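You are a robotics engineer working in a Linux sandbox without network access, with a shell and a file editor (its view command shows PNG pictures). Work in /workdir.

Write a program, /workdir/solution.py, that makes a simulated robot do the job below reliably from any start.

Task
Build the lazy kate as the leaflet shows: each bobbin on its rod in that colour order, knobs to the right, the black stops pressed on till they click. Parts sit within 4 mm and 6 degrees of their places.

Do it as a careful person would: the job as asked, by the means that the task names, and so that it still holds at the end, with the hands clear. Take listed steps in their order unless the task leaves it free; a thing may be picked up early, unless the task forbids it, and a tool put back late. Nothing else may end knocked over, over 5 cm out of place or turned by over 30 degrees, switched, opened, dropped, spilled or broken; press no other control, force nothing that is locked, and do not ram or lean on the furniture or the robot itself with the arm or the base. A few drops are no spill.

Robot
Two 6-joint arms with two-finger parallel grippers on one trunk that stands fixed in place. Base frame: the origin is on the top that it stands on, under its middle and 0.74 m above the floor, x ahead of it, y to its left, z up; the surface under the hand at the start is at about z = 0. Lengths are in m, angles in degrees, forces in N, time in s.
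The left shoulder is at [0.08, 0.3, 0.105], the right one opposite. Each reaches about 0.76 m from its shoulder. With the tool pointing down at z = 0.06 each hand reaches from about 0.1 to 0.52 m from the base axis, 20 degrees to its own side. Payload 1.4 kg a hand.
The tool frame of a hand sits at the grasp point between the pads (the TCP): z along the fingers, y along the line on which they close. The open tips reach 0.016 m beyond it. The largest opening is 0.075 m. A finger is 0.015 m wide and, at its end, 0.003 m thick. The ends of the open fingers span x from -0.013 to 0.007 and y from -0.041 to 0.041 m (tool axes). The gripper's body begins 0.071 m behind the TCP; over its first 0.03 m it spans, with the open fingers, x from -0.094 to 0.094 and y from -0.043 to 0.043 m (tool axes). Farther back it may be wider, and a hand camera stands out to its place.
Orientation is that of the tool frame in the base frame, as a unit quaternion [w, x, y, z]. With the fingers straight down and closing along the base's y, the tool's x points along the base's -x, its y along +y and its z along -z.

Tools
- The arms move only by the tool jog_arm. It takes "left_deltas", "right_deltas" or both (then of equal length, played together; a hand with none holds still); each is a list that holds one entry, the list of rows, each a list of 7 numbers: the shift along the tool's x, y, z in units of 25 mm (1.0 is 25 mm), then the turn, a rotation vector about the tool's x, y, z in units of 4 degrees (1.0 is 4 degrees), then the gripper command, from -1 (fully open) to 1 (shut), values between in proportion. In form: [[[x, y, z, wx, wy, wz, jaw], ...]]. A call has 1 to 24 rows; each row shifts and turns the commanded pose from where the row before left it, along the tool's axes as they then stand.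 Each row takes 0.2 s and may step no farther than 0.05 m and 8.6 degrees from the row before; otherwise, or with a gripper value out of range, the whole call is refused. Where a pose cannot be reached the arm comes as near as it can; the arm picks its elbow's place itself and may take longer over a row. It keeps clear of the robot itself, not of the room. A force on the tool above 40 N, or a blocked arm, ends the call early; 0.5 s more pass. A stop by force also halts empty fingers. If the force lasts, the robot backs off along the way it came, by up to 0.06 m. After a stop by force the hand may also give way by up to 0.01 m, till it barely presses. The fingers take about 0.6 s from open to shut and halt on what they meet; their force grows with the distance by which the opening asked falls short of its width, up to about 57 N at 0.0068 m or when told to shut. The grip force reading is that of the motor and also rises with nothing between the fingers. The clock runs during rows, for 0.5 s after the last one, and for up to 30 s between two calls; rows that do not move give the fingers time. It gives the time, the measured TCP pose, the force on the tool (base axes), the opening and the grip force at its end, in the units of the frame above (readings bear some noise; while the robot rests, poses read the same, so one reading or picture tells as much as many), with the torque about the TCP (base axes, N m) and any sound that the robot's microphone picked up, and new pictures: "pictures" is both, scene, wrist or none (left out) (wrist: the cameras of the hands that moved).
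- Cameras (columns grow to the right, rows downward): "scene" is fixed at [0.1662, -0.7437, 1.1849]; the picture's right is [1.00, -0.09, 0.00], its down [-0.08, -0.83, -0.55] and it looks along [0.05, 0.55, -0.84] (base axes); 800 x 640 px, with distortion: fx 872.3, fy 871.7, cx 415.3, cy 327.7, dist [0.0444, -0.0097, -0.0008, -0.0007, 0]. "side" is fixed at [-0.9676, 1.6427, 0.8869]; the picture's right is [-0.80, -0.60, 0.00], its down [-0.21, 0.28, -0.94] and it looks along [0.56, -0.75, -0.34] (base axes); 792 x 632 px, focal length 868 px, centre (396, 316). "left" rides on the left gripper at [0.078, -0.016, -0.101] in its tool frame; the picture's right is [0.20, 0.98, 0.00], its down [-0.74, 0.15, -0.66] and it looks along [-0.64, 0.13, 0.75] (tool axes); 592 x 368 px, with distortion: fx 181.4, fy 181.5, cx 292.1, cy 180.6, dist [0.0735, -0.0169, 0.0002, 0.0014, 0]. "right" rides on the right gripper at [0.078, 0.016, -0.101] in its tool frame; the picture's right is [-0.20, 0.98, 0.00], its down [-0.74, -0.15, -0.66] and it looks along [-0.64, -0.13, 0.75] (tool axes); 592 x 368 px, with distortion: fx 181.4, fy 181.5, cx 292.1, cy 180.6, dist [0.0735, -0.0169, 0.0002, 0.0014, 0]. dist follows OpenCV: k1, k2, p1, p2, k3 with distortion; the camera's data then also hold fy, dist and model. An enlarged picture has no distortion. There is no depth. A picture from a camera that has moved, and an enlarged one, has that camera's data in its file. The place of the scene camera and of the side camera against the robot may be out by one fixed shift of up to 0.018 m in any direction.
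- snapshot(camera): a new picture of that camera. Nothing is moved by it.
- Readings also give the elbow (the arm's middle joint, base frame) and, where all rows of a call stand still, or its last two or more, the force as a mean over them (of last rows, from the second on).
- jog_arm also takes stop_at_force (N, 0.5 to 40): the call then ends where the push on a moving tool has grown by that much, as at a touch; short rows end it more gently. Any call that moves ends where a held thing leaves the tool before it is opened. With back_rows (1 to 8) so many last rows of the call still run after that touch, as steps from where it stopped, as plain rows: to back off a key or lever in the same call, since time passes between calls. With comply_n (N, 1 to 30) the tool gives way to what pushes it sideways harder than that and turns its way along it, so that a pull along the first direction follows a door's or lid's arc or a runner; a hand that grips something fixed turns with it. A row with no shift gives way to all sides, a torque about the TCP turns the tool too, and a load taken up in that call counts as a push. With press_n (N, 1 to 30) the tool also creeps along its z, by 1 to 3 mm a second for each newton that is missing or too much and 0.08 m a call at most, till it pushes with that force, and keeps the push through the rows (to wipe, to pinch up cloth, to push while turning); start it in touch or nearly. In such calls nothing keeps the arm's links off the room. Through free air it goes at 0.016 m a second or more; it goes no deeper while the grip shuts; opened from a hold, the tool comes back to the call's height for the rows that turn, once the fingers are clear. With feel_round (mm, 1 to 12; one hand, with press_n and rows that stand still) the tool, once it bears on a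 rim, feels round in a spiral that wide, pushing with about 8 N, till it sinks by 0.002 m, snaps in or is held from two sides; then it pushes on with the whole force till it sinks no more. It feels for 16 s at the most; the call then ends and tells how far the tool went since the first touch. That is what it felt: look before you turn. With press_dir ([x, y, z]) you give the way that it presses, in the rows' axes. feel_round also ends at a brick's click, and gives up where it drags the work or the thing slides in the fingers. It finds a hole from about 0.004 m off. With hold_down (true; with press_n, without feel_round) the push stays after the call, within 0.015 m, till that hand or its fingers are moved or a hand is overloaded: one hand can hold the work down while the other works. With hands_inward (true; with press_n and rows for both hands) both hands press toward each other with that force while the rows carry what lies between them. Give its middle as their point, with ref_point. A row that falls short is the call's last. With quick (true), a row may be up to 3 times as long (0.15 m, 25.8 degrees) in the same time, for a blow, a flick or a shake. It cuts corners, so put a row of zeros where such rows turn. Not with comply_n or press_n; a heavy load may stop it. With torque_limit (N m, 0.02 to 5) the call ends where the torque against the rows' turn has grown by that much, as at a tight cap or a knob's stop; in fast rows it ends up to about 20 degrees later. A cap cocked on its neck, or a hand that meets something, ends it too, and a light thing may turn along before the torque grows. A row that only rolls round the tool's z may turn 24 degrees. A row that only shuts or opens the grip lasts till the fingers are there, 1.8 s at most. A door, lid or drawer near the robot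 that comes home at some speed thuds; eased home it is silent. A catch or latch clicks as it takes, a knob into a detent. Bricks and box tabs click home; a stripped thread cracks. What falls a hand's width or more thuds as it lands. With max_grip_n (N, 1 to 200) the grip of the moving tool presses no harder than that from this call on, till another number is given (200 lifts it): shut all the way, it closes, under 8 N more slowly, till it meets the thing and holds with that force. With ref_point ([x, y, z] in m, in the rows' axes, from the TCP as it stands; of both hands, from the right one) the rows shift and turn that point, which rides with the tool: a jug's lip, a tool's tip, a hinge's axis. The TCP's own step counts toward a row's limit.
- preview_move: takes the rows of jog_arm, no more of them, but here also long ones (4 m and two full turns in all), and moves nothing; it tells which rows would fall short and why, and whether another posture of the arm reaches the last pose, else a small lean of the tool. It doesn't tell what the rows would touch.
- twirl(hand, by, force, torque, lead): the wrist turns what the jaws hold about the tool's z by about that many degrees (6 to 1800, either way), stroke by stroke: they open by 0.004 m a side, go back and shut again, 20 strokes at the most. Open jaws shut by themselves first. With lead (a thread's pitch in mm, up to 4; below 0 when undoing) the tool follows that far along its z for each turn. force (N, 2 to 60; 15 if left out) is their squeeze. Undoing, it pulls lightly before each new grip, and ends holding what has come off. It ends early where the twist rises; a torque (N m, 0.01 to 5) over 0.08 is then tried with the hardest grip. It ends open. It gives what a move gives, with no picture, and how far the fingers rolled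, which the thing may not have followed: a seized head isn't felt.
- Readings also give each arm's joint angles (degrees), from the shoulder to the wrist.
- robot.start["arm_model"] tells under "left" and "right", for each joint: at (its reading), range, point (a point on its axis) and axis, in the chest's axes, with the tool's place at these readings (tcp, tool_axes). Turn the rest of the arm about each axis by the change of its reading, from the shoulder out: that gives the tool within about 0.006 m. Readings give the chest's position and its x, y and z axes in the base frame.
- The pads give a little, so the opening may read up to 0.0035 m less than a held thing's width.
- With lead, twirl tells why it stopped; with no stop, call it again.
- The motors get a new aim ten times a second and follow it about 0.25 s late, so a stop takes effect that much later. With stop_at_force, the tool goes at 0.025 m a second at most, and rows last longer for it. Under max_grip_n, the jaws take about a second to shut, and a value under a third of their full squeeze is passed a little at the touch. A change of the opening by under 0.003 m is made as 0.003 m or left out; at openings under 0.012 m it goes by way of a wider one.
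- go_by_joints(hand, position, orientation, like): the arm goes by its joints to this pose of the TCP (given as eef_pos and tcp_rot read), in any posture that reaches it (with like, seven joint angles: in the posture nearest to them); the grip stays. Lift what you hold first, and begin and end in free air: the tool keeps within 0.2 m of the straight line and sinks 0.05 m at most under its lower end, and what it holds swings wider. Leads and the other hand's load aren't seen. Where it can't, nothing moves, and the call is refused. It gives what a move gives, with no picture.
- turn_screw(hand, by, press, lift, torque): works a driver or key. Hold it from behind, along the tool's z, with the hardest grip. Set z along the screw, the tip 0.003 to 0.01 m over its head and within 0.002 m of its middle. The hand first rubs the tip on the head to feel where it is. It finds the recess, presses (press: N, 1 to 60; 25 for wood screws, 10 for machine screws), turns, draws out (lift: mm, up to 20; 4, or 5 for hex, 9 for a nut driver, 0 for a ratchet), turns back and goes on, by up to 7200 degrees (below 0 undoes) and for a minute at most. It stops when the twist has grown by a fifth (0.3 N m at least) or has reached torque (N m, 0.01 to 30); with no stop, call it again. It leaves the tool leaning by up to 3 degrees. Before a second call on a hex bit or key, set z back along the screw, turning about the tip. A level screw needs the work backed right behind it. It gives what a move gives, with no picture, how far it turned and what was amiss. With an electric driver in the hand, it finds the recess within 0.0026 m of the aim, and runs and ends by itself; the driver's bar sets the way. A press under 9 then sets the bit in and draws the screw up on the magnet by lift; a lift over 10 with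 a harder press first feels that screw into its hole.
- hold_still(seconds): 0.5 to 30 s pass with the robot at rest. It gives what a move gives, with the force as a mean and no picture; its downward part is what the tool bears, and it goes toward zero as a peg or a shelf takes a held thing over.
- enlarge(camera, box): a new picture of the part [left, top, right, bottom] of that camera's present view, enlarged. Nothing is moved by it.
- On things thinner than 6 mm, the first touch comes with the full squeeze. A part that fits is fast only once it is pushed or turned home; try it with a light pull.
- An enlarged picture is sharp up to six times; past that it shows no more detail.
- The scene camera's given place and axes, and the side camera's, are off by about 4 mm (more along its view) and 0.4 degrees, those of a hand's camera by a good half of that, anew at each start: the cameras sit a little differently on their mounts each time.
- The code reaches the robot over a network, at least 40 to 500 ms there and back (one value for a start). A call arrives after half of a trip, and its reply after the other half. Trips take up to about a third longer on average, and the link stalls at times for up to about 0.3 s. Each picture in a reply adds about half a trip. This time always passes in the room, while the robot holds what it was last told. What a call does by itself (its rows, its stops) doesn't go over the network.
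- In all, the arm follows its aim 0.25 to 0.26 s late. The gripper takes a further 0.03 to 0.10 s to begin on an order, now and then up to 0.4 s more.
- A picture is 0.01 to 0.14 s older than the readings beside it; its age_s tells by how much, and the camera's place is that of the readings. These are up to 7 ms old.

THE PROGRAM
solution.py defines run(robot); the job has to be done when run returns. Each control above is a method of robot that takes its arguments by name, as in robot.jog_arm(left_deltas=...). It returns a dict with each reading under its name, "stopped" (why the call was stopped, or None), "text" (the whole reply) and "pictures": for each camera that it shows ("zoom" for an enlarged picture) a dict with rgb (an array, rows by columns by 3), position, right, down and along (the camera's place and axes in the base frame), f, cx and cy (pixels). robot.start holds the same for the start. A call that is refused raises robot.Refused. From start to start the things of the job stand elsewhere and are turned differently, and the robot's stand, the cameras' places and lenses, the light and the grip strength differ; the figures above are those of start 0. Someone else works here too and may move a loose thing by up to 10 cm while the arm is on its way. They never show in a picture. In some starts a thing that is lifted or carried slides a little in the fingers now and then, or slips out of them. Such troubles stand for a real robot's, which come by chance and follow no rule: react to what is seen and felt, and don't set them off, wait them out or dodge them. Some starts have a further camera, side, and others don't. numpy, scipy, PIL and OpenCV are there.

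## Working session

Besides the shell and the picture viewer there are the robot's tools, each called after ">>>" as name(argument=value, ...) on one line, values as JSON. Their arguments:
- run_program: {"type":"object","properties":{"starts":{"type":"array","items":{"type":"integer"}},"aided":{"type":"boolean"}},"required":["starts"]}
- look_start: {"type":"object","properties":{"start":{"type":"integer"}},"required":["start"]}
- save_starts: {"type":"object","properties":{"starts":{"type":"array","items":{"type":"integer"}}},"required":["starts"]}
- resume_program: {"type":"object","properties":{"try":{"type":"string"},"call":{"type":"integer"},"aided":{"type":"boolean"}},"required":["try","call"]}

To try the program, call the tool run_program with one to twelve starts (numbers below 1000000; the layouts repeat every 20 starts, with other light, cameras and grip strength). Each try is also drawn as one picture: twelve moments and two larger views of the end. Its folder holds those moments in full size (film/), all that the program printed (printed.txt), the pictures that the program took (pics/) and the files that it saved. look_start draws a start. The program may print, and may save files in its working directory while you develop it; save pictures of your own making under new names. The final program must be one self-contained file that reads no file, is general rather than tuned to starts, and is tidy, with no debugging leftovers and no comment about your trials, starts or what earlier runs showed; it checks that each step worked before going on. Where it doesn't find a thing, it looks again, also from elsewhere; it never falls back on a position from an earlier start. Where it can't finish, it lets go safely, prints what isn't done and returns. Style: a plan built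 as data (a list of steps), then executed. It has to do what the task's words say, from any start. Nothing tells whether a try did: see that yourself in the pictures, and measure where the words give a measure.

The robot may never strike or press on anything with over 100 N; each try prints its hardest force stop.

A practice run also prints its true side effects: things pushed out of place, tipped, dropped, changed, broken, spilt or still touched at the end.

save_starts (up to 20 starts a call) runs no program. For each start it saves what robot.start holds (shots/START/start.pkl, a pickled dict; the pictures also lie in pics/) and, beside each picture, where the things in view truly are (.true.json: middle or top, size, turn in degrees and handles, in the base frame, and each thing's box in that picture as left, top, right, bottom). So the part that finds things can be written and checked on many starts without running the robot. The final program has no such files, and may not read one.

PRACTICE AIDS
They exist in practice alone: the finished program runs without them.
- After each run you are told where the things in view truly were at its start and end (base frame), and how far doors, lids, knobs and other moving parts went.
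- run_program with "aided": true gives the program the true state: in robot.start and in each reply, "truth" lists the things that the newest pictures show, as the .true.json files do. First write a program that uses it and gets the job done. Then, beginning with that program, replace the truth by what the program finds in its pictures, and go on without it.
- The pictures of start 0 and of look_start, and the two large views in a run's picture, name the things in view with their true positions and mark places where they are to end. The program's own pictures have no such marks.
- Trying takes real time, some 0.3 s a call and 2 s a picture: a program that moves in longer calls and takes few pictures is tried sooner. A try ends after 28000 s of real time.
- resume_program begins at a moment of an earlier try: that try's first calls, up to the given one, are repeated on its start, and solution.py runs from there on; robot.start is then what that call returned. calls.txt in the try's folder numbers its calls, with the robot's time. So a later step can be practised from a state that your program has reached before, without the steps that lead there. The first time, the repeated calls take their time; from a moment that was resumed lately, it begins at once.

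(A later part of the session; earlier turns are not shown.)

```bash
cd /workdir && cat src/d_vision.py
```

```text
# ---------------------------------------------------------------- what is where, and how surely

class Node:
    """A rigid thing or a camera, placed against its parent. Its unknowns are a twist in its own axes."""
    size = 6

    def __init__(self, name, local, shape=None, parent=None):
        self.name, self.local, self.shape, self.parent = name, local, shape, parent
        self.slot = slice(0, 0)

    @property
    def T(self):
        return self.local if self.parent is None else self.parent.T @ self.local

    def basis(self):
        return np.eye(6)[:, :self.size]

    def nudge(self, step):
        self.local = self.local @ twist_pose(self.basis() @ step)

    def memento(self):
        return self.local

    def restore(self, memento):
        self.local = memento


class View:
    """A picture and the node of the camera that took it."""

    def __init__(self, picture, camera):
        self.camera, self.rgb = camera, picture["rgb"]
        self.focus = np.array([picture["f"], picture.get("fy", picture["f"])])
        self.centre = np.array([picture["cx"], picture["cy"]]) + PIXEL_ORIGIN
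        self.dist = picture.get("dist")
        self.extent = np.array(self.rgb.shape[1::-1])
        self.smooth = cv2.GaussianBlur(self.rgb.astype(np.float32), (0, 0), 0.6)

    def pixels(self, points):
        """Pixels of points that are given in the camera's frame."""
        p = points[..., :2] / np.maximum(points[..., 2:], 1e-3)
        if self.dist is not None:
            k1, k2, p1, p2, _ = self.dist
            x, y = p[..., 0], p[..., 1]
            r2 = np.minimum(x * x + y * y, 3.5)
            gain = 1 + k1 * r2 + k2 * r2 * r2
            p = np.stack([x * gain + 2 * p1 * x * y + p2 * (r2 + 2 * x * x),
                          y * gain + 2 * p2 * x * y + p1 * (r2 + 2 * y * y)], -1)
        return p * self.focus + self.centre

    def inside(self, uv, margin):
        return np.all((uv > margin) & (uv < self.extent - 1 - margin), -1)

    def colours(self, uv, image=None):
        uv = uv.astype(np.float32)
        return cv2.remap(self.smooth if image is None else image, uv[..., 0], uv[..., 1], cv2.INTER_LINEAR,
                         borderMode=cv2.BORDER_REPLICATE)


PIXEL_ORIGIN = -0.5


def camera_pose(picture):
    return pose(picture["position"], square(np.array([picture["right"], picture["down"], picture["along"]]).T))


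def edge_odds(step, expected, known):
    """Log odds that a step of tone is the expected edge rather than a plain face or another edge."""
    def density(centre, width):
        return np.exp(-0.5 * np.sum(((step - centre) / width) ** 2, -1)) / np.prod(width, -1)

    chroma = np.linalg.norm(expected[..., 1:], axis=-1, keepdims=True)
    width = np.concatenate([0.35 + 0.2 * np.abs(expected[..., :1]) + 0.1 * chroma,
                            0.07 + 0.15 * chroma + 0.15 * np.abs(expected[..., 1:])], -1)
    any_edge = density(0, np.array([0.7, 0.3, 0.3]))
    plain = density(0, np.array([0.06, 0.035, 0.035]))
    this_edge = np.where(known, density(0.85 * expected, width), any_edge)
    return np.clip(np.log((0.9 * this_edge + 0.1 * any_edge + 1e-9) / (0.3 * plain + 0.7 * any_edge + 1e-9)) + 1, -2, 4)


class Marks:
    """Points on the edges that a view should show, with the step of tone to expect across each."""

    def __init__(self, world, view, things, spacing, reach):
        self.view, self.things = view, things
        camera = view.camera.T
        rows = []
        for index, thing in enumerate(things):
            T = inv(camera) @ thing.T
            outline = thing.shape.outline(inv(T)[:3, 3])
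            points = apply(T, outline[:, :3])
            uv = view.pixels(points)
            seen = (points[:, 2] > 0.015) & view.inside(uv, 3)
            outline, points, uv = outline[seen], points[seen], uv[seen]
            along = view.pixels(points + outline[:, 3:6] @ T[:3, :3].T) - uv
            hollow = view.pixels(points + 0.1 * MM * outline[:, 6:] @ T[:3, :3].T) - uv
            travelled = np.cumsum(np.linalg.norm(along, axis=1)) // spacing
            pick = np.flatnonzero(np.diff(travelled, prepend=0))
            normal = unit(along)[:, ::-1] * [1, -1]
            rows.append(np.c_[np.full(len(uv), index), outline[:, :3], points, uv, normal,
                              np.sign(np.sum(hollow * normal, 1))][pick])
        rows = np.vstack(rows)
        points, normal = rows[:, 4:7], rows[:, 9:11]
        aside = np.c_[normal, np.zeros(len(rows))] * points[:, 2:] * reach / view.focus[0]
        rays = unit(np.vstack([points, points + aside, points - aside])) @ camera[:3, :3].T
        core, look, owner, screened = (a.reshape(3, len(rows), *a.shape[1:]) for a in world.cast(camera[:3, 3], rays))
        own = np.array([world.nodes.index(t) for t in things])[rows[:, 0].astype(int)]
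        for side, sign in ((1, 1), (2, -1)):
            look[side, (rows[:, 11] == sign) & (owner[side] == own), 0] -= 0.75
        distance = np.linalg.norm(points, axis=1)
        keep = (core[0] > distance - 0.1 * MM) & np.all(screened > distance, 0)
        expected = (look[1] - look[2])[keep]
        self.known = ~np.isnan(expected[:, 0])
        self.expected = np.nan_to_num(expected)
        self.owner, self.local = rows[keep, 0].astype(int), rows[keep, 1:4]
        self.normal = normal[keep]

    def __len__(self):
        return len(self.owner)

    def linearise(self, world):
        """The marks' pixels, and how they move with the world's unknowns."""
        to_camera = inv(self.view.camera.T)
        own_motion = world.motion(self.view.camera)
        uv, jacobian = np.zeros((len(self), 2)), np.zeros((len(self), 2, world.count))
        for index, thing in enumerate(self.things):
            mine = self.owner == index
            points = apply(to_camera @ thing.T, self.local[mine])
            uv[mine] = self.view.pixels(points)
            by_shift = np.stack([self.view.pixels(points + 1e-5 * axis) - uv[mine] for axis in (X, Y, Z)], -1) / 1e-5
            by_twist = np.concatenate([by_shift, np.cross(points[:, None], by_shift)], -1)
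            jacobian[mine] = by_twist @ (adjoint(to_camera) @ (world.motion(thing) - own_motion))
        return uv, jacobian

    def odds(self, uv, reach, image=None):
        """Edge odds with the marks at these pixels (marks by trials by 2)."""
        aside = reach * self.normal[:, None]
        step = tone(self.view.colours(uv + aside, image)) - tone(self.view.colours(uv - aside, image))
        return np.where(self.view.inside(uv, 1), edge_odds(step, self.expected[:, None], self.known[:, None, None][..., 0]), -0.5)

    def candidates(self, uv, span, count=4):
        """The clearest edges along each mark's normal: their offsets in pixels and their odds."""
        offsets = np.arange(-span - 2.5, span + 2.6, 0.5)
        track = uv[:, None] + offsets[:, None] * self.normal[:, None]
        tangent = (self.normal[:, ::-1] * [-1, 1])[:, None]
        profile = sum(self.view.colours(track + k * tangent) for k in (-1.5, 0, 1.5)) / 3
        slope = np.linalg.norm(profile[:, 6:-2] - profile[:, 2:-6], axis=-1)
        tones = tone(profile)
        odds = edge_odds(tones[:, 8:] - tones[:, :-8], self.expected[:, None], self.known[:, None])[:, 1:-1]
        before, here, after = slope[:, :-2], slope[:, 1:-1], slope[:, 2:]
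        odds[(here <= before) | (here < after) | (here < 4) | ~self.view.inside(track[:, 5:-5], 2)] = -np.inf
        best = np.argsort(-odds, 1)[:, :count]
        place = offsets[5:-5] + 0.25 * (before - after) / np.minimum(before - 2 * here + after, -1e-6)
        return np.take_along_axis(place, best, 1), np.take_along_axis(odds, best, 1)


class World:
    """All nodes with one joint covariance, corrected by fitting edges to pictures (an iterated Kalman filter)."""

    def __init__(self):
        self.nodes, self.count, self.cov = [], 0, np.zeros((0, 0))
        self.random = np.random.default_rng(0)

    def add(self, node, deviation=()):
        node.slot = slice(self.count, self.count + node.size)
        self.nodes.append(node)
        self.count += node.size
        self.cov = np.pad(self.cov, (0, node.size))
        self.loosen(node, deviation)
        return node

    def loosen(self, node, deviation, frame=None):
        """Grow less sure of the node; the deviations are along its own axes or those of another frame."""
        root = np.diag(deviation) if frame is None else adjoint(inv(node.T) @ frame) * deviation
        self.cov[node.slot, node.slot] += root @ root.T

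    def motion(self, node):
        """The node's twist in the base frame per unit of each unknown."""
        result = np.zeros((6, self.count))
        while node is not None:
            result[:, node.slot] = adjoint(node.T) @ node.basis()
            node = node.parent
        return result

    def hand_over(self, node, parent):
        """Let the node ride with another parent from now on."""
        change = np.eye(self.count)
        change[node.slot] = adjoint(inv(node.T)) @ (self.motion(node) - self.motion(parent))
        node.local = node.T if parent is None else inv(parent.T) @ node.T
        node.parent = parent
        self.cov = change @ self.cov @ change.T

    def put(self, node, parent, local, deviation):
        """Forget where the node was thought to be, and place it anew."""
        node.parent, node.local = parent, local
        self.cov[node.slot], self.cov[:, node.slot] = 0, 0
        self.loosen(node, deviation)

    def doubt(self, node, against, point=(0, 0, 0)):
        """Standard deviations (mm, degrees) of a point of the node against another node, in the latter's axes."""
        frame = pose(apply(node.T, np.asarray(point) * MM), against.T[:3, :3])
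        J = adjoint(inv(frame)) @ (self.motion(node) - self.motion(against))
        return np.sqrt(np.maximum(np.diag(J @ self.cov @ J.T), 0)) / spread(1, 1)

    def cast(self, eye, rays):
        """Per ray: distance to the first core, tone and node of the first face, distance to the first screen."""
        depth, core, screened = np.full((3, len(rays)), np.inf)
        look, owner = np.full((len(rays), 3), np.nan), np.full(len(rays), -1)
        for index, node in enumerate(self.nodes):
            if node.shape is None:
                continue
            T = node.T
            for near, entry, deep, face, material in node.shape.hits(apply(inv(T), eye), rays @ T[:3, :3]):
                if material == SCREEN:
                    screened[near] = np.minimum(screened[near], entry)
                    continue
                core[near] = np.minimum(core[near], deep)
                first = entry < depth[near]
                depth[near[first]], owner[near[first]] = entry[first], index
                shade = 0.4 * (face[first] @ T[2, :3] - 1)
                look[near[first]] = np.nan if material == UNKNOWN else tone(COLOURS[material]) + shade[:, None] * X
        return core, look, owner, screened

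    def memento(self):
        return [node.memento() for node in self.nodes], self.cov.copy()

    def restore(self, memento):
        for node, kept in zip(self.nodes, memento[0]):
            node.restore(kept)
        self.cov = memento[1].copy()

    def fit(self, views, things):
        """Correct all unknowns so that the edges of these things lie on those in the views."""
        values, vectors = np.linalg.eigh(self.cov)
        root = (vectors * np.sqrt(np.maximum(values, 0)))[:, values > 1e-13]
        start = self.memento()

        def move_to(state):
            self.restore(start)
            step = root @ state
            for node in self.nodes:
                if node.size:
                    node.nudge(step[node.slot])

        def sight(spacing, reach):
            marks = [m for m in (Marks(self, view, things, spacing, reach) for view in views) if len(m)]
            return [(m, uv, jacobian @ root) for m in marks for uv, jacobian in [m.linearise(self)]]

        state, covariance = np.zeros(root.shape[1]), np.eye(root.shape[1])
        sights = sight(7, 3)
        if not sights:
            return {}
        blur = np.percentile(np.concatenate([np.linalg.norm(J, axis=(1, 2)) for _, _, J in sights]), 80)
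        while blur > 2.5:
            reach = float(np.clip(blur / 2.5, 2.5, 9))
            state, covariance = self._gather(sight(max(9, 2 * reach), reach), state, covariance, reach)
            move_to(state)
            blur = 0 if reach < 4 else 1.2 * reach
        for widths in ((3, 2.2, 1.6, 1.2, 1), (1.4, 1, 0.8, 0.6, 0.6)):
            sights = sight(6, 2)
            if not sights:
                break
            state, covariance, support = self._settle(sights, state, widths)
            move_to(state)
        self.cov = root @ covariance @ root.T
        self.surprise = np.linalg.norm(state)
        self.sights = sights
        return support if sights else {}

    def search(self, view, things, reach, step, yaws, count):
        """The likeliest places of things that moved together on the table, as poses of the first of them."""
        first, kept, found = things[0], things[0].local, []
        image = cv2.GaussianBlur(view.smooth, (0, 0), 1.2)
        ticks = np.arange(-reach, reach + 1, step) * MM
        offsets = np.stack(np.meshgrid(ticks, ticks, [0]), -1).reshape(-1, 3)
        to_camera, start = inv(view.camera.T), first.T
        for yaw in yaws:
            turned = pose(start[:3, 3], turn(Z, yaw)[:3, :3] @ start[:3, :3])
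            first.local = kept @ inv(start) @ turned
            marks = Marks(self, view, things, 9, 3)
            if len(marks):
                points = np.vstack([apply(things[i].T, p) for i, p in zip(marks.owner, marks.local)])
                score = np.concatenate([marks.odds(view.pixels(apply(to_camera, points[:, None] + part)), 3, image).sum(0)
                                        for part in np.array_split(offsets, len(offsets) // 1000 + 1)])
                grid = score.reshape(len(ticks), -1).astype(np.float32)
                peaks = np.flatnonzero(grid == cv2.dilate(grid, np.ones((5, 5))))
                found += [(score[i], pose(offsets[i]) @ turned) for i in peaks[np.argsort(-score[peaks])[:count]]]
        first.local = kept
        return sorted(found, key=lambda pair: -pair[0])[:count]

    def _gather(self, sights, state, covariance, reach):
        """Random search, narrowing step by step, for the state with the best edge odds."""
        images = [cv2.GaussianBlur(m.view.smooth, (0, 0), reach / 2.5) for m, _, _ in sights]
        flat = np.vstack([J.reshape(-1, len(state)) for _, _, J in sights])
        root = np.linalg.cholesky(covariance)
        _, gains, directions = np.linalg.svd(flat @ root, full_matrices=False)
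        axes = root @ directions[gains > 0.5 * np.sqrt(len(flat) / 2)].T if gains[0] > 0.5 * np.sqrt(len(flat) / 2) else root @ directions[:1].T
        trials = self.random.normal(size=(900, axes.shape[1])) * 1.2
        trials[0] = 0
        for _ in range(7):
            score = -0.5 * np.sum((state + trials @ axes.T) ** 2, 1) * 4
            for (marks, uv, J), image in zip(sights, images):
                moved = uv[:, None] + np.einsum("nij,tj->nti", J @ axes, trials, optimize=True)
                score += np.maximum(marks.odds(moved, reach, image), -0.5).sum(0)
            elite = trials[np.argsort(-score)[:24]]
            parents = elite[self.random.integers(0, 24, (3, 300))]
            parents[0] = elite[(24 * self.random.random(300) ** 2).astype(int)]
            trials = np.vstack([elite, parents[0] + 0.4 * (parents[1] - parents[2])
                                + 0.02 * self.random.normal(size=parents[0].shape)])
        narrow = flat.T @ flat / (len(flat) * (reach / 4) ** 2)
        return state + axes @ elite[0], np.linalg.inv(np.eye(len(state)) + narrow)

    def _settle(self, sights, origin, widths):
        """Least squares on the nearest fitting edges, with a narrowing tolerance."""
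        found = [m.candidates(uv, np.ceil(3 * widths[0])) for m, uv, _ in sights]
        offsets, odds = (np.vstack(a) for a in zip(*found))
        J = np.vstack([np.einsum("ni,nij->nj", m.normal, jacobian) for m, _, jacobian in sights])
        owners = np.concatenate([m.owner for m, _, _ in sights])
        state = origin
        for width in widths:
            misses = offsets - (J @ (state - origin))[:, None]
            belief = np.exp(np.minimum(odds, 2.5) - 0.5 * (misses / width) ** 2)
            belief /= belief.sum(1, keepdims=True) + 1
            weight = belief.sum(1)
            goal = (belief * offsets).sum(1) / (weight + 1e-9) + J @ origin
            trust = weight / (EDGE_NOISE * width / widths[-1]) ** 2
            covariance = np.linalg.inv(np.eye(len(state)) + J.T @ (J * trust[:, None]))
            state = covariance @ (J.T @ (trust * goal))
        self.residuals = goal - J @ state, weight
        things = sights[0][0].things
        return state, covariance, {thing: (float(np.sum(weight[owners == i] > 0.4)), int(np.sum(owners == i)))
                                   for i, thing in enumerate(things)}


EDGE_NOISE = 1.2
```

```bash
cd /workdir && cat src/a_geometry.py src/b_shapes.py src/c_parts.py; cat hook.py x3.py lg.sh stats.sh
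```

```text
import re
from collections import namedtuple
from contextlib import contextmanager
from functools import cached_property, lru_cache
from itertools import product

import cv2
import numpy as np
from scipy.spatial import ConvexHull
from scipy.spatial.transform import Rotation

MM = 0.001
DEG = np.pi / 180
X, Y, Z = np.eye(3)
SIGNS = np.array(list(product((-1, 1), repeat=3)))


# ---------------------------------------------------------------- rigid motions

def rot(vector):
    return cv2.Rodrigues(np.asarray(vector, float))[0]


def rotvec(matrix):
    return Rotation.from_matrix(matrix[:3, :3]).as_rotvec()


def pose(position=(0, 0, 0), rotation=None):
    T = np.eye(4)
    T[:3, 3] = position
    if rotation is not None:
        T[:3, :3] = rotation
    return T


def shift(x=0.0, y=0.0, z=0.0):
    """A translation given in millimetres."""
    return pose(np.array([x, y, z]) * MM)


def turn(axis, degrees):
    return pose(rotation=rot(axis * degrees * DEG))


def inv(T):
    return pose(-T[:3, :3].T @ T[:3, 3], T[:3, :3].T)


def apply(T, points):
    return np.asarray(points) @ T[:3, :3].T + T[:3, 3]


def unit(v):
    return v / (np.linalg.norm(v, axis=-1, keepdims=True) + 1e-12)


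def skew(v):
    return np.cross(np.eye(3), v)


def adjoint(T):
    """Carries a twist (shift, turn) from the frame T into the frame that T is given in."""
    R = T[:3, :3]
    return np.block([[R, skew(T[:3, 3]) @ R], [np.zeros((3, 3)), R]])


def twist_pose(twist):
    return pose(twist[:3], rot(twist[3:]))


def pose_twist(T):
    return np.r_[T[:3, 3], rotvec(T)]


def spread(mm, degrees):
    """Standard deviations of a twist."""
    return np.r_[np.broadcast_to(mm, 3) * MM, np.broadcast_to(degrees, 3) * DEG]


def square(matrix):
    """The rotation that is nearest to a matrix of rounded numbers."""
    u, _, v = np.linalg.svd(matrix)
    return u @ v


def gap(A, B):
    """Millimetres and degrees between two poses."""
    return np.linalg.norm(A[:3, 3] - B[:3, 3]) / MM, np.linalg.norm(rotvec(A[:3, :3].T @ B[:3, :3])) / DEG


def blend(A, B, share):
    return pose(A[:3, 3] + share * (B[:3, 3] - A[:3, 3]), A[:3, :3] @ rot(share * rotvec(A[:3, :3].T @ B[:3, :3])))


def glide(poses, mm, degrees):
    """The poses after the first, with others between them so that no step is longer than given."""
    steps = []
    for A, B in zip(poses, poses[1:]):
        count = max(int(np.ceil(max(np.divide(gap(A, B), (mm, degrees))) - 1e-6)), 1)
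        steps += [blend(A, B, (k + 1) / count) for k in range(count)]
    return steps


def aim(yaw=0.0, lean_y=0.0, lean_x=0.0):
    """The tool pointing down, turned about the vertical, then with its fingers leaning towards +y and +x."""
    return turn(Y, -lean_x) @ turn(X, lean_y) @ turn(Z, yaw) @ turn(Y, 180)


def level(T):
    """The frame rolled about its y axis till its z axis is as upright as can be."""
    x = unit(np.cross(T[:3, 1], Z))
    return pose(T[:3, 3], np.c_[x, T[:3, 1], np.cross(x, T[:3, 1])])


# ---------------------------------------------------------------- shapes (sizes in millimetres)

COLOURS = {
    "mat": (75, 72, 75), "rail": (185, 140, 82), "base": (215, 148, 82), "board": (125, 74, 48),
    "flange": (205, 152, 92), "knob": (205, 135, 75), "steel": (175, 165, 150), "stop": (50, 47, 49),
    "post": (110, 62, 38), "brass": (200, 145, 55), "finger": (70, 67, 65),
    "red": (195, 28, 22), "teal": (70, 145, 112), "yellow": (235, 168, 25),
}
UNKNOWN, SCREEN, AIR = "unknown", "screen", "air"


def tone(rgb):
    """Log brightness and two log colour ratios: their steps don't depend on gain or colour cast."""
    log = np.log(np.asarray(rgb, np.float32) + 12)
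    r, g, b = log[..., 0], log[..., 1], log[..., 2]
    return np.stack([(r + g + b) / 3, r - g, g - b], -1)


def circle(centre, axis, radius, count):
    a = np.roll(axis, 1)
    angle = np.linspace(0, 2 * np.pi, count, endpoint=False)[:, None]
    radial = np.cos(angle) * a + np.sin(angle) * np.cross(axis, a)
    return centre + radius * radial, radial


class Shape:
    """Convex solids, which hide things and give colours, and the edges that show in a picture."""

    def __init__(self):
        self.solids, self.edges, self.tubes, self.hoops, self.triangles = [], [], [], [], []

    def solid(self, corners, material):
        corners = np.asarray(corners, float) * MM
        hull = ConvexHull(corners)
        self.triangles += list(corners[hull.simplices])
        planes = np.unique(hull.equations.round(6), axis=0)
        centre = (corners.min(0) + corners.max(0)) / 2
        self.solids.append((planes, centre, np.linalg.norm(corners - centre, axis=1).max(), material))
        return self

    def line(self, a, b, hollow=(0, 0, 0)):
        """A straight edge; `hollow` points to the side on which a recess lies."""
        a, b = np.asarray(a, float), np.asarray(b, float)
        length = np.linalg.norm(b - a)
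        count = max(int(round(length)), 2)
        points = a + (np.arange(count)[:, None] + 0.5) / count * (b - a)
        self.edges.append(np.c_[points * MM, np.tile(np.r_[(b - a) / count * MM, hollow], (count, 1))])
        return self

    def ring(self, centre, axis, radius, hollow=False):
        points, radial = circle(np.asarray(centre, float), axis, radius, 96)
        steps = np.cross(axis, radial) * radius * 2 * np.pi / 96
        self.edges.append(np.c_[points * MM, steps * MM, -radial * hollow])
        return self

    def box(self, centre, size, material, edges=True):
        corners = np.asarray(centre) + SIGNS * np.asarray(size) / 2
        for i in range(8):
            for bit in (1, 2, 4):
                if edges and not i & bit:
                    self.line(corners[i], corners[i | bit])
        return self.solid(corners, material)

    def lathe(self, axis, profile, material, rings=None):
        """A convex turned solid; the profile lists (place along the axis, radius)."""
        for i in range(len(profile)) if rings is None else rings:
            self.ring(axis * profile[i][0], axis, profile[i][1])
        self.tubes += [(axis, *np.array([*a, *b]) * MM) for a, b in zip(profile, profile[1:])]
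        return self.solid(np.vstack([circle(axis * h, axis, r, 24)[0] for h, r in profile]), material)

    def hoop(self, centre, axis, radius, wire, material):
        points, radial = circle(np.asarray(centre, float), axis, radius, 32)
        self.hoops.append((points * MM, np.cross(axis, radial) * radius * np.pi / 16 * MM, wire * MM))
        sections = [[p + wire * side for side in (r, -r, axis, -axis)] for p, r in zip(points[::4], radial[::4])]
        for a, b in zip(sections, sections[1:] + sections[:1]):
            self.solid(a + b, material)
        return self

    @cached_property
    def skin(self):
        """Points all over the surface, a few millimetres apart."""
        points = []
        for a, b, c in self.triangles:
            count = int(max(np.linalg.norm([a - b, b - c, c - a], axis=1)) / (4 * MM)) + 1
            u, v = (w[..., None] / count for w in np.triu_indices(count + 1))
            points.append(a + u * (b - a) + (1 - v) * (c - a))
        points = np.vstack(points)
        return points[np.unique(np.round(points / (4 * MM)), axis=0, return_index=True)[1]]

    def distance(self, points, T, limit):
        """How near points come to the solids at the pose T, up to a limit; below zero inside them."""
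        middle = points.mean(0)
        extent = np.abs(points - middle).max() * np.sqrt(3)
        middle, local = apply(inv(T), middle), None
        for planes, centre, radius, _ in self.solids:
            if np.max(planes[:, :3] @ middle + planes[:, 3]) < extent + limit:
                local = apply(inv(T), points) if local is None else local
                near = local[np.sum((local - centre) ** 2, 1) < (radius + max(limit, 0)) ** 2]
                if len(near):
                    limit = min(limit, (planes[:, :3] @ near.T + planes[:, 3:]).max(0).min())
        return limit

    def outline(self, eye):
        """Rows of (point, step along the edge, side of a recess) for an eye in the shape's frame."""
        rows = list(self.edges)
        for axis, h0, r0, h1, r1 in self.tubes:
            across = eye - axis * (eye @ axis)
            cos = (r0 + (r1 - r0) / (h1 - h0) * (eye @ axis - h0)) / (np.linalg.norm(across) + 1e-9)
            if abs(cos) < 0.99:
                count = max(int(round(2 * abs(h1 - h0) / MM)), 2)
                share = (np.arange(count)[:, None] + 0.5) / count
                for side in (-1, 1):
                    radial = cos * unit(across) + side * np.sqrt(1 - cos * cos) * np.cross(axis, unit(across))
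                    a, b = axis * h0 + r0 * radial, axis * h1 + r1 * radial
                    rows.append(np.c_[a + share * (b - a), np.tile(np.r_[(b - a) / count, 0, 0, 0], (count, 1))])
        for points, steps, wire in self.hoops:
            rows += [np.c_[points + side * unit(np.cross(steps, eye - points)), steps, 0 * steps] for side in (-wire, wire)]
        return np.vstack(rows) if rows else np.zeros((0, 9))

    def hits(self, eye, rays):
        """For each solid that some rays may meet: those rays, where they enter it and its core, and the face."""
        for planes, centre, radius, material in self.solids:
            along = rays @ (centre - eye)
            gap2 = np.sum((centre - eye) ** 2)
            near = np.flatnonzero((gap2 - along ** 2 < radius ** 2) & (along > -radius))
            if material == AIR or not len(near):
                continue
            rate = rays[near] @ planes[:, :3].T
            rate[np.abs(rate) < 1e-9] = 1e-9
            height = planes[:, :3] @ eye + planes[:, 3]
            entries = []
            for skin in (0.3 * MM, 0.0):
                t = -(height + skin) / rate
                inward = np.where(rate < 0, t, -np.inf)
                first = inward.max(1)
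                entries.append(np.where((first < np.where(rate > 0, t, np.inf).min(1)) & (first > 0), first, np.inf))
            yield near, entries[1], entries[0], planes[inward.argmax(1), :3], material


# ---------------------------------------------------------------- the parts and the gripper

MAT_TOP = 8
SLOT_X, SLOT_Y, SLOT_FLOOR = 12, 51, -2
POST_X, POST_FLOOR = -107, -5.5
HOLE_PITCH, HOLE_Z = 68, 12
ROD_TIP = 141


def base_shape():
    shape = Shape().box((0, 0, -0.1), (248, 144, 19.8), "base").ring((POST_X, 0, 9.8), Z, 6.3, True)
    for y in (-SLOT_Y, SLOT_Y):
        for s in (-1, 1):
            shape.line((SLOT_X - 100.3, y + s * 6.3, 9.8), (SLOT_X + 100.3, y + s * 6.3, 9.8), -s * Y)
            shape.line((SLOT_X + s * 100.3, y - 6.3, 9.8), (SLOT_X + s * 100.3, y + 6.3, 9.8), -s * X)
    return shape


def board_shape():
    shape = Shape().box((0, 0, -0.1), (199.8, 12, 61.8), "board")
    for x in (-HOLE_PITCH, 0, HOLE_PITCH):
        for y in (-6, 6):
            shape.ring((x, y, HOLE_Z), Y, 3.4, True)
    return shape


def bobbin_shape(colour):
    shape = Shape().lathe(Y, [(-37.4, 20), (-22.5, 22), (22.5, 22), (37.4, 20)], colour, (0, 3))
    for s in (-1, 1):
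        shape.lathe(Y, [(s * 37.4, 27), (s * 41.6, 27), (s * 42.6, 26)], "flange", (0, 2))
        shape.ring((0, s * 42.6, 0), Y, 4.1, True)
    return shape


def rod_shape():
    """Its origin is the middle of the knob."""
    shape = Shape().lathe(Y, [(-12, 8), (-9, 11), (9, 11), (12, 9)], "knob")
    return shape.lathe(Y, [(12, 3), (ROD_TIP - 4.8, 3), (ROD_TIP, 0.4)], "steel", (0, 2))


def stop_shape():
    return Shape().lathe(Y, [(-9.6, 11), (5.6, 11), (9.6, 8)], "stop").ring((0, -9.6, 0), Y, 2.8, True)


def post_shape():
    """Its origin is the middle of the foot."""
    shape = Shape().lathe(Z, [(0, 4.9), (1, 5.9), (67.5, 5.9), (68.5, 4.9)], "post", (1, 2))
    return shape.hoop((0, 0, 77.5), X, 8.8, 1.3, "brass")


def tray_shape():
    """The mat with the cradles that the parts come in; its origin is on the table."""
    shape = Shape().box((2, 0, 5), (282, 851, 6), "mat", False).box((2, 0, 3.5), (290, 860, 7), "rail", False)

    def cradle(x, y, size):
        shape.box((x, y, MAT_TOP + size[2] / 2), size, "rail")

    for s in (-1, 1):
        shape.line((2 + s * 141, -420, MAT_TOP), (2 + s * 141, 420, MAT_TOP))
        shape.line((-135, s * 425.5, MAT_TOP), (139, s * 425.5, MAT_TOP))
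        for x in (-87.8, 2.2, 92.2):
            cradle(x + s * 21, 165, (5.8, 92, 4.2))
        for x in (-97.8, -42.8, 12.2):
            cradle(x + s * 10.5, 265, (3.8, 20, 2.2))
        for y in (335, 395):
            cradle(2, y + s * 10.4, (120, 7, 11.1))
    cradle(92, 265, (31.7, 31.7, 17.3))
    cradle(2, -261.7, (194, 8, 19.3))
    cradle(2, -377.8, (194, 8, 11.3))
    return shape


# Cross sections of a finger: height, front, back, inner face, outer face.
FINGER = [(16, 7, -5.2, 0, 3), (-10.5, 7.35, -29, 1, 7.5), (-40, 7.75, -55, 2, 19.2),
          (-48, 8, -72, 2.3, 23), (-55, 8, -96, 2.5, 23), (-65, 8, -96, 3, 23)]


@lru_cache(maxsize=64)
def gripper_shape(opening):
    shape = Shape()
    for s in (-1, 1):
        sections = [[(x, s * (opening / 2 + y), z) for x in (front, back) for y in (inner, outer)]
                    for z, front, back, inner, outer in FINGER]
        for lower, upper in zip(sections, sections[1:]):
            shape.solid(lower + upper, "finger")
        tip, bend, root = sections[:3]
        for a, b in ((tip[1], bend[1]), (bend[1], root[1]), (tip[0], tip[1]), (tip[0], tip[2]), (tip[2], bend[2])):
            shape.line(a, b)
    shape.box((-43, 0, -72), (110, max(92, opening + 46), 28), SCREEN, False)
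    shape.box((-44, 0, -140), (62, 62, 110), SCREEN, False)
    return shape.box((30, 0, -122), (90, 46, 16), SCREEN, False).box((86, 0, -110), (30, 64, 30), SCREEN, False)


def link_shape(joints):
    """The upper arm, the forearm and the wrist: the room to leave them, and the core that hides things."""
    shape, ball = Shape(), np.vstack([np.eye(3), -np.eye(3), SIGNS / np.sqrt(3)])
    for radii, material in (((55, 100, 60, 50, 35), AIR), ((45, 55, 35, 30, 30), SCREEN)):
        balls = [joint / MM + radius * ball for joint, radius in zip(joints[1:], radii)]
        for a, b in zip(balls, balls[1:]):
            shape.solid(np.vstack([a, b]), material)
    return shape


def surroundings_shape():
    """Room that is left to the things round the tray."""
    shape = Shape().solid([(x, y, z) for x, z in ((150, 0), (275, 270), (400, 0)) for y in (-350, 350)], AIR)
    return shape.box((0, 565, 55), (400, 200, 110), AIR, False).box((0, -565, 33), (400, 200, 66), AIR, False)


# ================================================================ development only
import pickle as _pk, time as _time, os as _os, sys as _sys, types as _types, glob as _glob
np.set_printoptions(precision=1, suppress=True, linewidth=220)
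_S = dict(n=0, t=0, t0=_time.time(), fit=0)
def log(*a): _flush(None); print(*a, file=open("log.txt", "a"))
def tw(T): return pose_twist(T) / spread(1, 1)
_TRUTH = {}
def _watch(r):
    """Aided runs: keep the truth, and note loose things that are seen at a new place."""
    j = _S.get("job")
    if r.get("truth"): _TRUTH[_S["n"]] = r["truth"]
    for t in r.get("truth") or []:
        c = np.array(t.get("centre", t.get("top", (0, 0, 0))), float)
        if j is None or not any(w in t["name"] for w in ("bobbin", "side board", "stop", "post", "kate base")): continue
        mine = [p for p in j.parts.values() if p.name.split()[-1] == t["name"].split()[-1]]
        d = min(np.linalg.norm(p.corners().mean(0) - c) for p in mine); seen = _S.setdefault("seen", [])
        if d > 0.02 and not any(n == t["name"] and np.linalg.norm(c - o) < 0.01 for n, o in seen):
            seen.append((t["name"], c)); log("TRUTH", _S["n"], round(d / MM), t["name"], c / MM, t.get("turn"))
class _Proxy:
    def __init__(s, r): s._r = r; s.start = r.start; s.Refused = r.Refused
    def __getattr__(s, k):
        f = getattr(s._r, k)
        def g(**kw):
            _S["n"] += 1
            r = f(**kw)
            if k in ("snapshot", "enlarge"): _watch(r)
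            return r
        return g
_call = Rig.call
_REC = []
def _flush(self):
    if "pending" not in _S: return
    n, kw, r, rows = _S.pop("pending")
    o = f"#{n} t={r['time']} " + " ".join(f"{k}={v}" for k, v in kw.items() if "deltas" not in k) + (f" STOP[{r['stopped'][:150]}]" if r["stopped"] else "")
    for h, T, reading, joints, force, opening in rows:
        d = np.r_[(reading[:3, 3] - h.command[:3, 3]) / MM, rotvec(reading[:3, :3] @ h.command[:3, :3].T) / DEG]
        o += f" | {h.name[0]}{len(kw.get(h.name + '_deltas', [[]])[0])} at {T[:3, 3] / MM} off {d} F {force} w {opening:.1f}"
        _REC.append(dict(n=n, side=h.name, command=h.command, reading=reading, joints=joints, force=force, torque=r[h.name + "_torque"]))
    skip = ("time", "left_", "right_", "chest", "stopped", "left joints", "right joints")
    print(o, *["<" + l[:420] + ">" for l in r["text"].split("\n") if l and not l.startswith(skip)], file=open("log.txt", "a"))
def _logged(self, tool, **kw):
    _flush(self)
    r = _call(self, tool, **kw); _S["t"] = r["time"]; _S["job"] = self
    _S["pending"] = (_S["n"], kw, r, [(h, h.T, h.reading, h.joints, h.force, h.opening) for h in self.hands if h.name + "_deltas" in kw or kw.get("hand") == h.name])
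    return r
Rig.call = _logged
_fit = World.fit
def _drawn(self, views, things):
    t = _time.process_time(); sup = _fit(self, views, things); _S["fit"] += 1; t = _time.process_time() - t
    _os.makedirs("fit", exist_ok=True)
    for k, (m, _, _) in enumerate(self.sights if sup else []):
        im = m.view.rgb.copy(); uv, _ = m.linearise(self); off, odds = m.candidates(uv, 3); ok = ((np.abs(off) < 1) & (odds > 0)).any(1)
        for p, o in zip(np.round(uv).astype(int), ok):
            if 0 <= p[0] < im.shape[1] and 0 <= p[1] < im.shape[0]: im[p[1], p[0]] = (0, 255, 0) if o else (255, 0, 255)
        cv2.imwrite(f"fit/{_S['n']:03d}_{k}{m.view.camera.name}{'' if len(things) > 1 else '_r'}.png", im[:, :, ::-1])
    log(f"#{_S['n']} fit {t:.1f}s surprise {self.surprise:.1f} " + " ".join(f"{''.join(w[:3] for w in n.name.split())}:{a:.0f}/{b}" for n, (a, b) in sup.items() if b > 15 and (a < 0.7 * b or n.parent is not None and n.parent.name != 'tray' or n.name == 'base')))
    return sup
World.fit = _drawn
def checkpoint(job, tag=""):
    _flush(None); _pk.dump(_REC, open("rec.pkl", "wb")); _pk.dump(_TRUTH, open("truth.pkl", "wb"))
    state = dict(n=_S["n"], t=_S["t"], cov=job.world.cov, placing={k: (p.placing, p.grasp, p.lay) for k, p in job.parts.items()}, nodes=[(n.name, n.memento(), None if n.parent is None else job.world.nodes.index(n.parent)) for n in job.world.nodes],
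                 hands=[(h.command, h.asked_opening, None if h.held is None else job.world.nodes.index(h.held), h.mount) for h in job.hands], tag=tag,
                 extra={k: v for k, v in vars(job).items() if k in ("clicked", "hands_ready")})
    _pk.dump(state, open(f"state_{_S['n']:03d}.pkl", "wb")); log(f"=== checkpoint {_S['n']} {tag} t={_S['t']} real={_time.time() - _S['t0']:.0f}")
def revive(robot):
    """A Job as it was at the call from which this try resumes."""
    run, n = open("/workdir/resume.txt").read().split()
    state = _pk.load(open(f"/workdir/runs/{run}/state_{int(n):03d}.pkl", "rb"))
    now = robot.start; robot.start = _pk.load(open(f"/workdir/runs/{run}/start.pkl", "rb")); _pk.dump(robot.start, open("start.pkl", "wb"))
    job = Job(robot); N = job.world.nodes
    for h in job.hands: h.read(now if "left_eef_pos" in now else robot.hold_still(seconds=0.5)); h.links.shape = link_shape(h.chain(h.joints)[2])
    for node, (name, m, p) in zip(N, state["nodes"]): node.parent = None if p is None else N[p]; node.restore(m)
    for h, (c, o, held, mount) in zip(job.hands, state["hands"]): h.command, h.asked_opening, h.held, h.mount = c, o, None if held is None else N[held], mount
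    for k, p in state.get("placing", {}).items(): job.parts[k].placing, job.parts[k].grasp, job.parts[k].lay = p
    job.world.cov = state["cov"]; vars(job).update(state["extra"]); _S["n"] = state["n"]
    return job, state["tag"]
def begin(robot):
    robot = _Proxy(robot)
    if robot.start.get("time", 1) > 0.5 or "arm_model" not in robot.start: return revive(robot)
    _pk.dump({k: v for k, v in robot.start.items()}, open("start.pkl", "wb"))
    return Job(robot), None
def run(robot):
    import traceback
    j, tag = begin(robot)
    first = 0 if tag is None else int(tag.split()[0]) + 1
    for k, step in enumerate(PLAN):
        if k < first: continue
        for attempt in range(4):
            try:
                if attempt: j.recover()
                step.action(j, *[j.parts[n] for n in step.parts]); break
            except Setback as e:
                log("SETBACK", k, e); print("setback", k, str(e)[:150])
            except Exception as e:
                log("FAILED", k, traceback.format_exc()); print("failed", k, e); return
        else: return
        checkpoint(j, f"{k} {step.action.__name__} {step.parts}")
#!/bin/bash
# lg.sh run from to : compact log between two call numbers
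awk -v a=$2 -v b=$3 '/^#/{n=substr($1,2)+0} n>=a && n<=b' runs/$1/log.txt | grep -v ^TRUTH | sed -e 's/ t=[0-9.]*//; s/  */ /g; s/\[ /[/g; s/ \]/]/g' | cut -c1-${4:-150}
#!/bin/bash
for d in "$@"; do L=$d/log.txt; echo "$(basename $d) lineups $(grep -c '^line up' $L) second $(grep -c '^second' $L) between $(grep -c '^between' $L) postdips $(grep -c '^dipped \[' $L) refit $(grep -c '^REFIT' $L) setb $(grep -c '^SETBACK' $L) short $(grep -c 'out of reach' $L) heard $(grep -o 'heard: [a-z ]*' $L | sort | uniq -c | tr -s ' \n' ' ') Fmax $(grep -o 'F \[[^]]*\]' $L | tr -d 'F[]' | awk '{m=sqrt($1*$1+$2*$2+$3*$3); if(m>M)M=m} END{printf "%.0f",M}')"; done
```

```bash
cd /workdir && ./lg.sh 014_start61 100 135 220
```

```text
#100 fit 1.2s surprise 3.7 bas:141/154 rigboa:21/29 lefboa:95/100
#101 | l8 at [269.1 132.6 36.9] off [-1.2 1.9 1.7 0.2 -0.3 -0.1] F [-0.8 0.6 2.] w 58.1
#102 | l1 at [269.8 132.1 34.6] off [-1.2 2.6 1.2 0.3 -0.3 -0.1] F [-0.1 0. 1.4] w 58.1
#103 | l2 at [269.2 130.8 34.2] off [-1.9 1.3 0.8 0.2 -0. -0.2] F [2.6 -0.6 0.5] w 42.2
#104 | l4 at [268. 131.9 59.9] off [-1.2 1.2 -0.3 0. -0.1 0.] F [1.1 0.2 -2.4] w 42.2
#105 fit 0.6s surprise 2.2 bas:32/36 rigboa:34/37 lefboa:42/42 teabob:135/172
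#105 fit 0.2s surprise 1.2 teabob:18/178
#106 | l14 at [345.5 -31.9 115.9] off [-1.5 1.1 2.1 0.3 0.1 -0.2] F [1. -0.1 1.2] w 41.9
#109 fit 0.4s surprise 4.9 bas:377/444 rigboa:301/315 lefboa:242/310 teabob:196/230 farrod:107/169
#109 fit 0.2s surprise 0.7 farrod:106/166
#109 fit 0.2s surprise 0.8 farrod:112/161
#110 | l2 at [347. -31.9 110.2] off [-0.8 1. 0.9 0.5 -0. -0.1] F [3.1 -2.9 -0.1] w 41.9
line up teal bobbin [5.9 0.6] [0.9 0.3]
#113 fit 0.4s surprise 5.3 bas:380/453 rigboa:308/324 lefboa:243/307 teabob:199/233 farrod:103/168
#113 fit 0.2s surprise 0.9 farrod:106/156
#113 fit 0.3s surprise 0.4 farrod:107/167
#114 | l1 at [346.7 -31.8 109.8] off [-0.2 1.5 0.1 0.7 -0. 0.1] F [-0.4 -0.2 0.1] w 41.9
#115 | l1 at [346.2 -32.1 110.1] off [-0.7 1.5 -0.2 0.9 -0. 0.2] F [0.5 -0.9 -0.5] w 41.9
line up teal bobbin [1.4 0.3] [1. 0.4]
#116 | l5 at [346.8 -32.3 95.7] off [-0.7 1.7 0.4 0.4 -0.1 0.2] F [-0.3 -0.1 1.2] w 41.9
between 0 [0.2 0. 36.8 -0.6 -0. 0.1]
#117 | l7 at [346.1 -32.3 61.] off [-1.5 2. 2.3 0.1 -0. 0.1] F [0.1 0.9 1.1] w 41.9
#120 fit 1.4s surprise 3.6 bas:552/622 rigboa:314/354 lefboa:222/299 teabob:115/136 farrod:100/168
#120 fit 0.2s surprise 0.4 farrod:110/171
#120 fit 0.3s surprise 0.7 farrod:102/162
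#121 | l1 at [346.5 -32.6 59.5] off [-1.7 1.3 2.5 -0.1 0.1 -0.] F [-0.7 0.9 1.1] w 41.9
line up teal bobbin [3.1 0.3] [0.6 0.3]
#122 | r6 at [348.3 -208.5 65.7] off [-1.6 0.5 1.2 0.5 0.1 0.2] F [3.9 -2.6 -0.1] w 20.1
#123 | r14 at [346.5 -150. 70.2] off [-2.1 3.7 5.8 2.1 0.5 0.1] F [1. -2.1 2.7] w 20.1
#126 fit 1.7s surprise 7.6 bas:556/617 rigboa:314/482 lefboa:246/318 teabob:125/198 farrod:59/104
#126 fit 0.5s surprise 0.6 teabob:115/195
#126 fit 0.5s surprise 0.6 teabob:107/192
#126 fit 0.3s surprise 1.0 farrod:61/84
#126 fit 0.4s surprise 0.8 farrod:70/105
threaded 30 [-5.8 32.9 13.2] [-4.1 -38.9 5.3 3.2 0. 0.7] [0.7 2.2 -2. 0.8 0. 0.2]
#126 fit 0.5s surprise 0.8 teabob:127/194
check teal bobbin [0.7 2.2 -2. 0.8 0. 0.2] (125.0, 198)
#127 | l2 at [348.3 -31.4 58.4] off [-0.8 1.8 1.9 0.3 0. -0.1] F [-1.6 2.2 -0.5] w 56.1
#128 | l6 at [347.2 -31. 109.2] off [0.1 0. -0.1 -0.4 -0.3 -0.2] F [-1.4 1.4 -1.4] w 56.1
=== checkpoint 128 4 thread_bobbin ['teal bobbin', 'far rod'] real=642
watch left 0 [72. 71.7 71.4 58.6]
#129 STOP[stopped in row 7 (left hand): the held thing left the tool; the commanded pose is now the measured one] | l8 at [347.1 68.9 111.9] off [0. 0. 0. 0. 0. 0.] F [0.3 -0.9 0.6] w 4.3
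SETBACK 5 stopped in row 7 (left hand): the held thing left the tool; the commanded pose is now the measured one
watch left 0 [72. 71.7 71.4 58.6]
#130 | l3 at [343.5 85.5 103.9] off [-0.7 0.2 0.9 0.3 0.2 0.1] F [4.2 -1.3 1.2] w 4.3
#131 | r3 at [347.7 -136.1 75.1] off [-0.3 8.3 10.8 4.4 -0.1 -0.3] F [3. -2.9 2.5] w 20.1
#133 fit 1.0s surprise 4.5 bas:411/458 rigboa:62/281 lefboa:125/174 teabob:25/128 farrod:51/90 midrod:17/30
#133 fit 0.1s surprise 0.3 farrod:50/74
#133 fit 0.2s surprise 0.8 farrod:45/69
SETBACK 5 the far rod has slid in the fingers
watch left 0 [47. 46.7 46.4 46.1]
#134 | r1 at [347.6 -136. 75.] off [-0.1 8.9 10.6 4. -0.1 -0.2] F [2. -2.3 2.8] w 20.1
```

```bash
cd /workdir && ls runs/014_start61/fit | grep -E "^(09|1[0-3])" | tr '\n' ' '; cat sheet.py; ./lg.sh 014_start61 78 100 200; python3 sheet.py runs/014_start61/fit 3 120_0 120_1 120_2 126_0 126_1 126_2
```

```text
092_0left.png 092_0left_r.png 092_1right.png 092_1right_r.png 097_0left.png 097_0left_r.png 097_1right.png 097_1right_r.png 100_0left.png 100_1left.png 105_0left.png 105_0left_r.png 109_0left.png 109_0right_r.png 109_1right.png 109_1scene_r.png 109_2scene.png 113_0left.png 113_0right_r.png 113_1right.png 113_1scene_r.png 113_2scene.png 120_0left.png 120_0right_r.png 120_1right.png 120_1scene_r.png 120_2scene.png 126_0left.png 126_0left_r.png 126_1right.png 126_1right_r.png 126_2scene.png 126_2scene_r.png 133_0left.png 133_0right_r.png 133_1right.png 136_0left.png 136_0right_r.png 136_1right.png import sys,cv2,numpy as np,glob
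def sheet(files,out,cols=3,w=None):
    ims=[]
    for f in files:
        a=cv2.imread(f)
        if w: a=cv2.resize(a,(w,int(a.shape[0]*w/a.shape[1])),interpolation=cv2.INTER_AREA)
        cv2.putText(a,f.split('/')[-1][:-4],(3,14),0,0.5,(0,255,0),1); ims.append(a)
    H=max(a.shape[0] for a in ims);W=max(a.shape[1] for a in ims)
    S=np.zeros((H*((len(ims)+cols-1)//cols),W*cols,3),np.uint8)
    for i,a in enumerate(ims): S[i//cols*H:i//cols*H+a.shape[0],i%cols*W:i%cols*W+a.shape[1]]=a
    cv2.imwrite(out,S)
if __name__=='__main__':
    d=sys.argv[1]; cols=int(sys.argv[2])
    sheet([sorted(glob.glob(f'{d}/{n}*.png'))[0] for n in sys.argv[3:]],'/workdir/view/s.png',cols)
#78 | r5 at [198.3 -421.3 40.8] off [-1.1 0.6 1.8 0.1 0.1 -0.] F [0.2 0.2 0.8] w 36.3
#79 | r1 at [199.2 -421.1 39.7] off [-0.9 1.2 2.5 0.2 0.2 0.1] F [-1. 1.6 1.7] w 36.3
#80 | r1 at [199. -421.4 39.4] off [-1.2 1.4 3.1 0.4 0.2 0.] F [-1.9 -0.5 6.6] w 36.3
#81 | r1 at [199. -421.3 39.4] off [-1.4 1.8 3.8 0.6 0.4 -0.] F [-1.1 -0.1 7.] w 36.3
#82 | r1 at [198.9 -420.9 39.1] off [-1.7 2.6 4.1 0.6 0.1 -0.1] F [-0.2 -5. 9.] w 36.3
#83 | r2 at [195.9 -419.7 39.4] off [-4.6 3.8 4.5 0.9 1.3 -0.3] F [-2.3 -0.8 6.2] w 20.5
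#84 | r5 at [196.3 -420.7 64.6] off [0.3 -1. -0.8 -0.4 -0.4 0.] F [-1.6 2.8 -1.1] w 20.1
#85 fit 0.2s surprise 4.3 farrod:79/122
#85 fit 0.1s surprise 3.3 farrod:79/122
#85 fit 0.2s surprise 3.1 farrod:101/114
REFIT far rod (79.0, 122) (101.0, 114) [-0.6 1. 2.4 -14.4 0.1 1.4]
watch left 0 [72. 71.7 71.4 64.5]
#86 | l7 at [333.8 -50.9 124.9] off [-2.5 -0.5 1.7 -0.6 0.2 0.1] F [-2.6 4.1 -2.2] w 5.6
#87 | r15 at [350.8 -260.2 67.4] off [-1.3 -1.5 -0.2 -0.7 -0.1 0.5] F [-1. -1.2 1.2] w 20.1
#89 fit 0.5s surprise 4.8 bas:124/124 rigboa:86/89 lefboa:51/67 farrod:109/160
#89 fit 0.2s surprise 0.9 farrod:106/160
#90 | r3 at [350.2 -246.1 63.] off [-0.8 -1.1 -1.3 0.3 0.2 0.1] F [3.5 -2.9 -1.] w 20.1
#92 fit 0.2s surprise 3.4 bas:222/223 rigboa:151/157 farrod:143/287
#92 fit 0.2s surprise 1.7 farrod:156/294
#92 fit 0.3s surprise 1.5 farrod:163/295
#93 | r1 at [350.7 -245.8 63.] off [-1.7 -0.9 -2.4 0.1 0.1 0.2] F [0.6 -1.2 -1.7] w 20.1
#94 | r1 at [351.4 -245.8 63.5] off [-1.3 -1.2 -2.5 0.1 0. 0.4] F [0.6 -0.9 -2.1] w 20.1
line up far rod [2.9 0.2] [0.9 0.2]
#95 | r6 at [350.3 -231.3 65.9] off [-2. -0.5 -1. -0.4 0.4 0.1] F [2. -1.9 -0.6] w 20.1
#97 fit 0.5s surprise 4.2 bas:259/263 rigboa:186/192 farrod:170/290
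#97 fit 0.2s surprise 1.2 farrod:164/294
#97 fit 0.3s surprise 1.1 farrod:161/291
started [0.6 -47.7 3.4] [-1.2 -119.7 1.9 0.6 -0. -0.7]
=== checkpoint 97 3 start_rod ['far rod'] real=480
#98 | l19 at [269.9 130.9 88.6] off [0.2 0.1 2.2 0.2 -0.3 0.3] F [0. -0.1 2.3] w 58.1
#100 fit 1.2s surprise 3.7 bas:141/154 rigboa:21/29 lefboa:95/100
```

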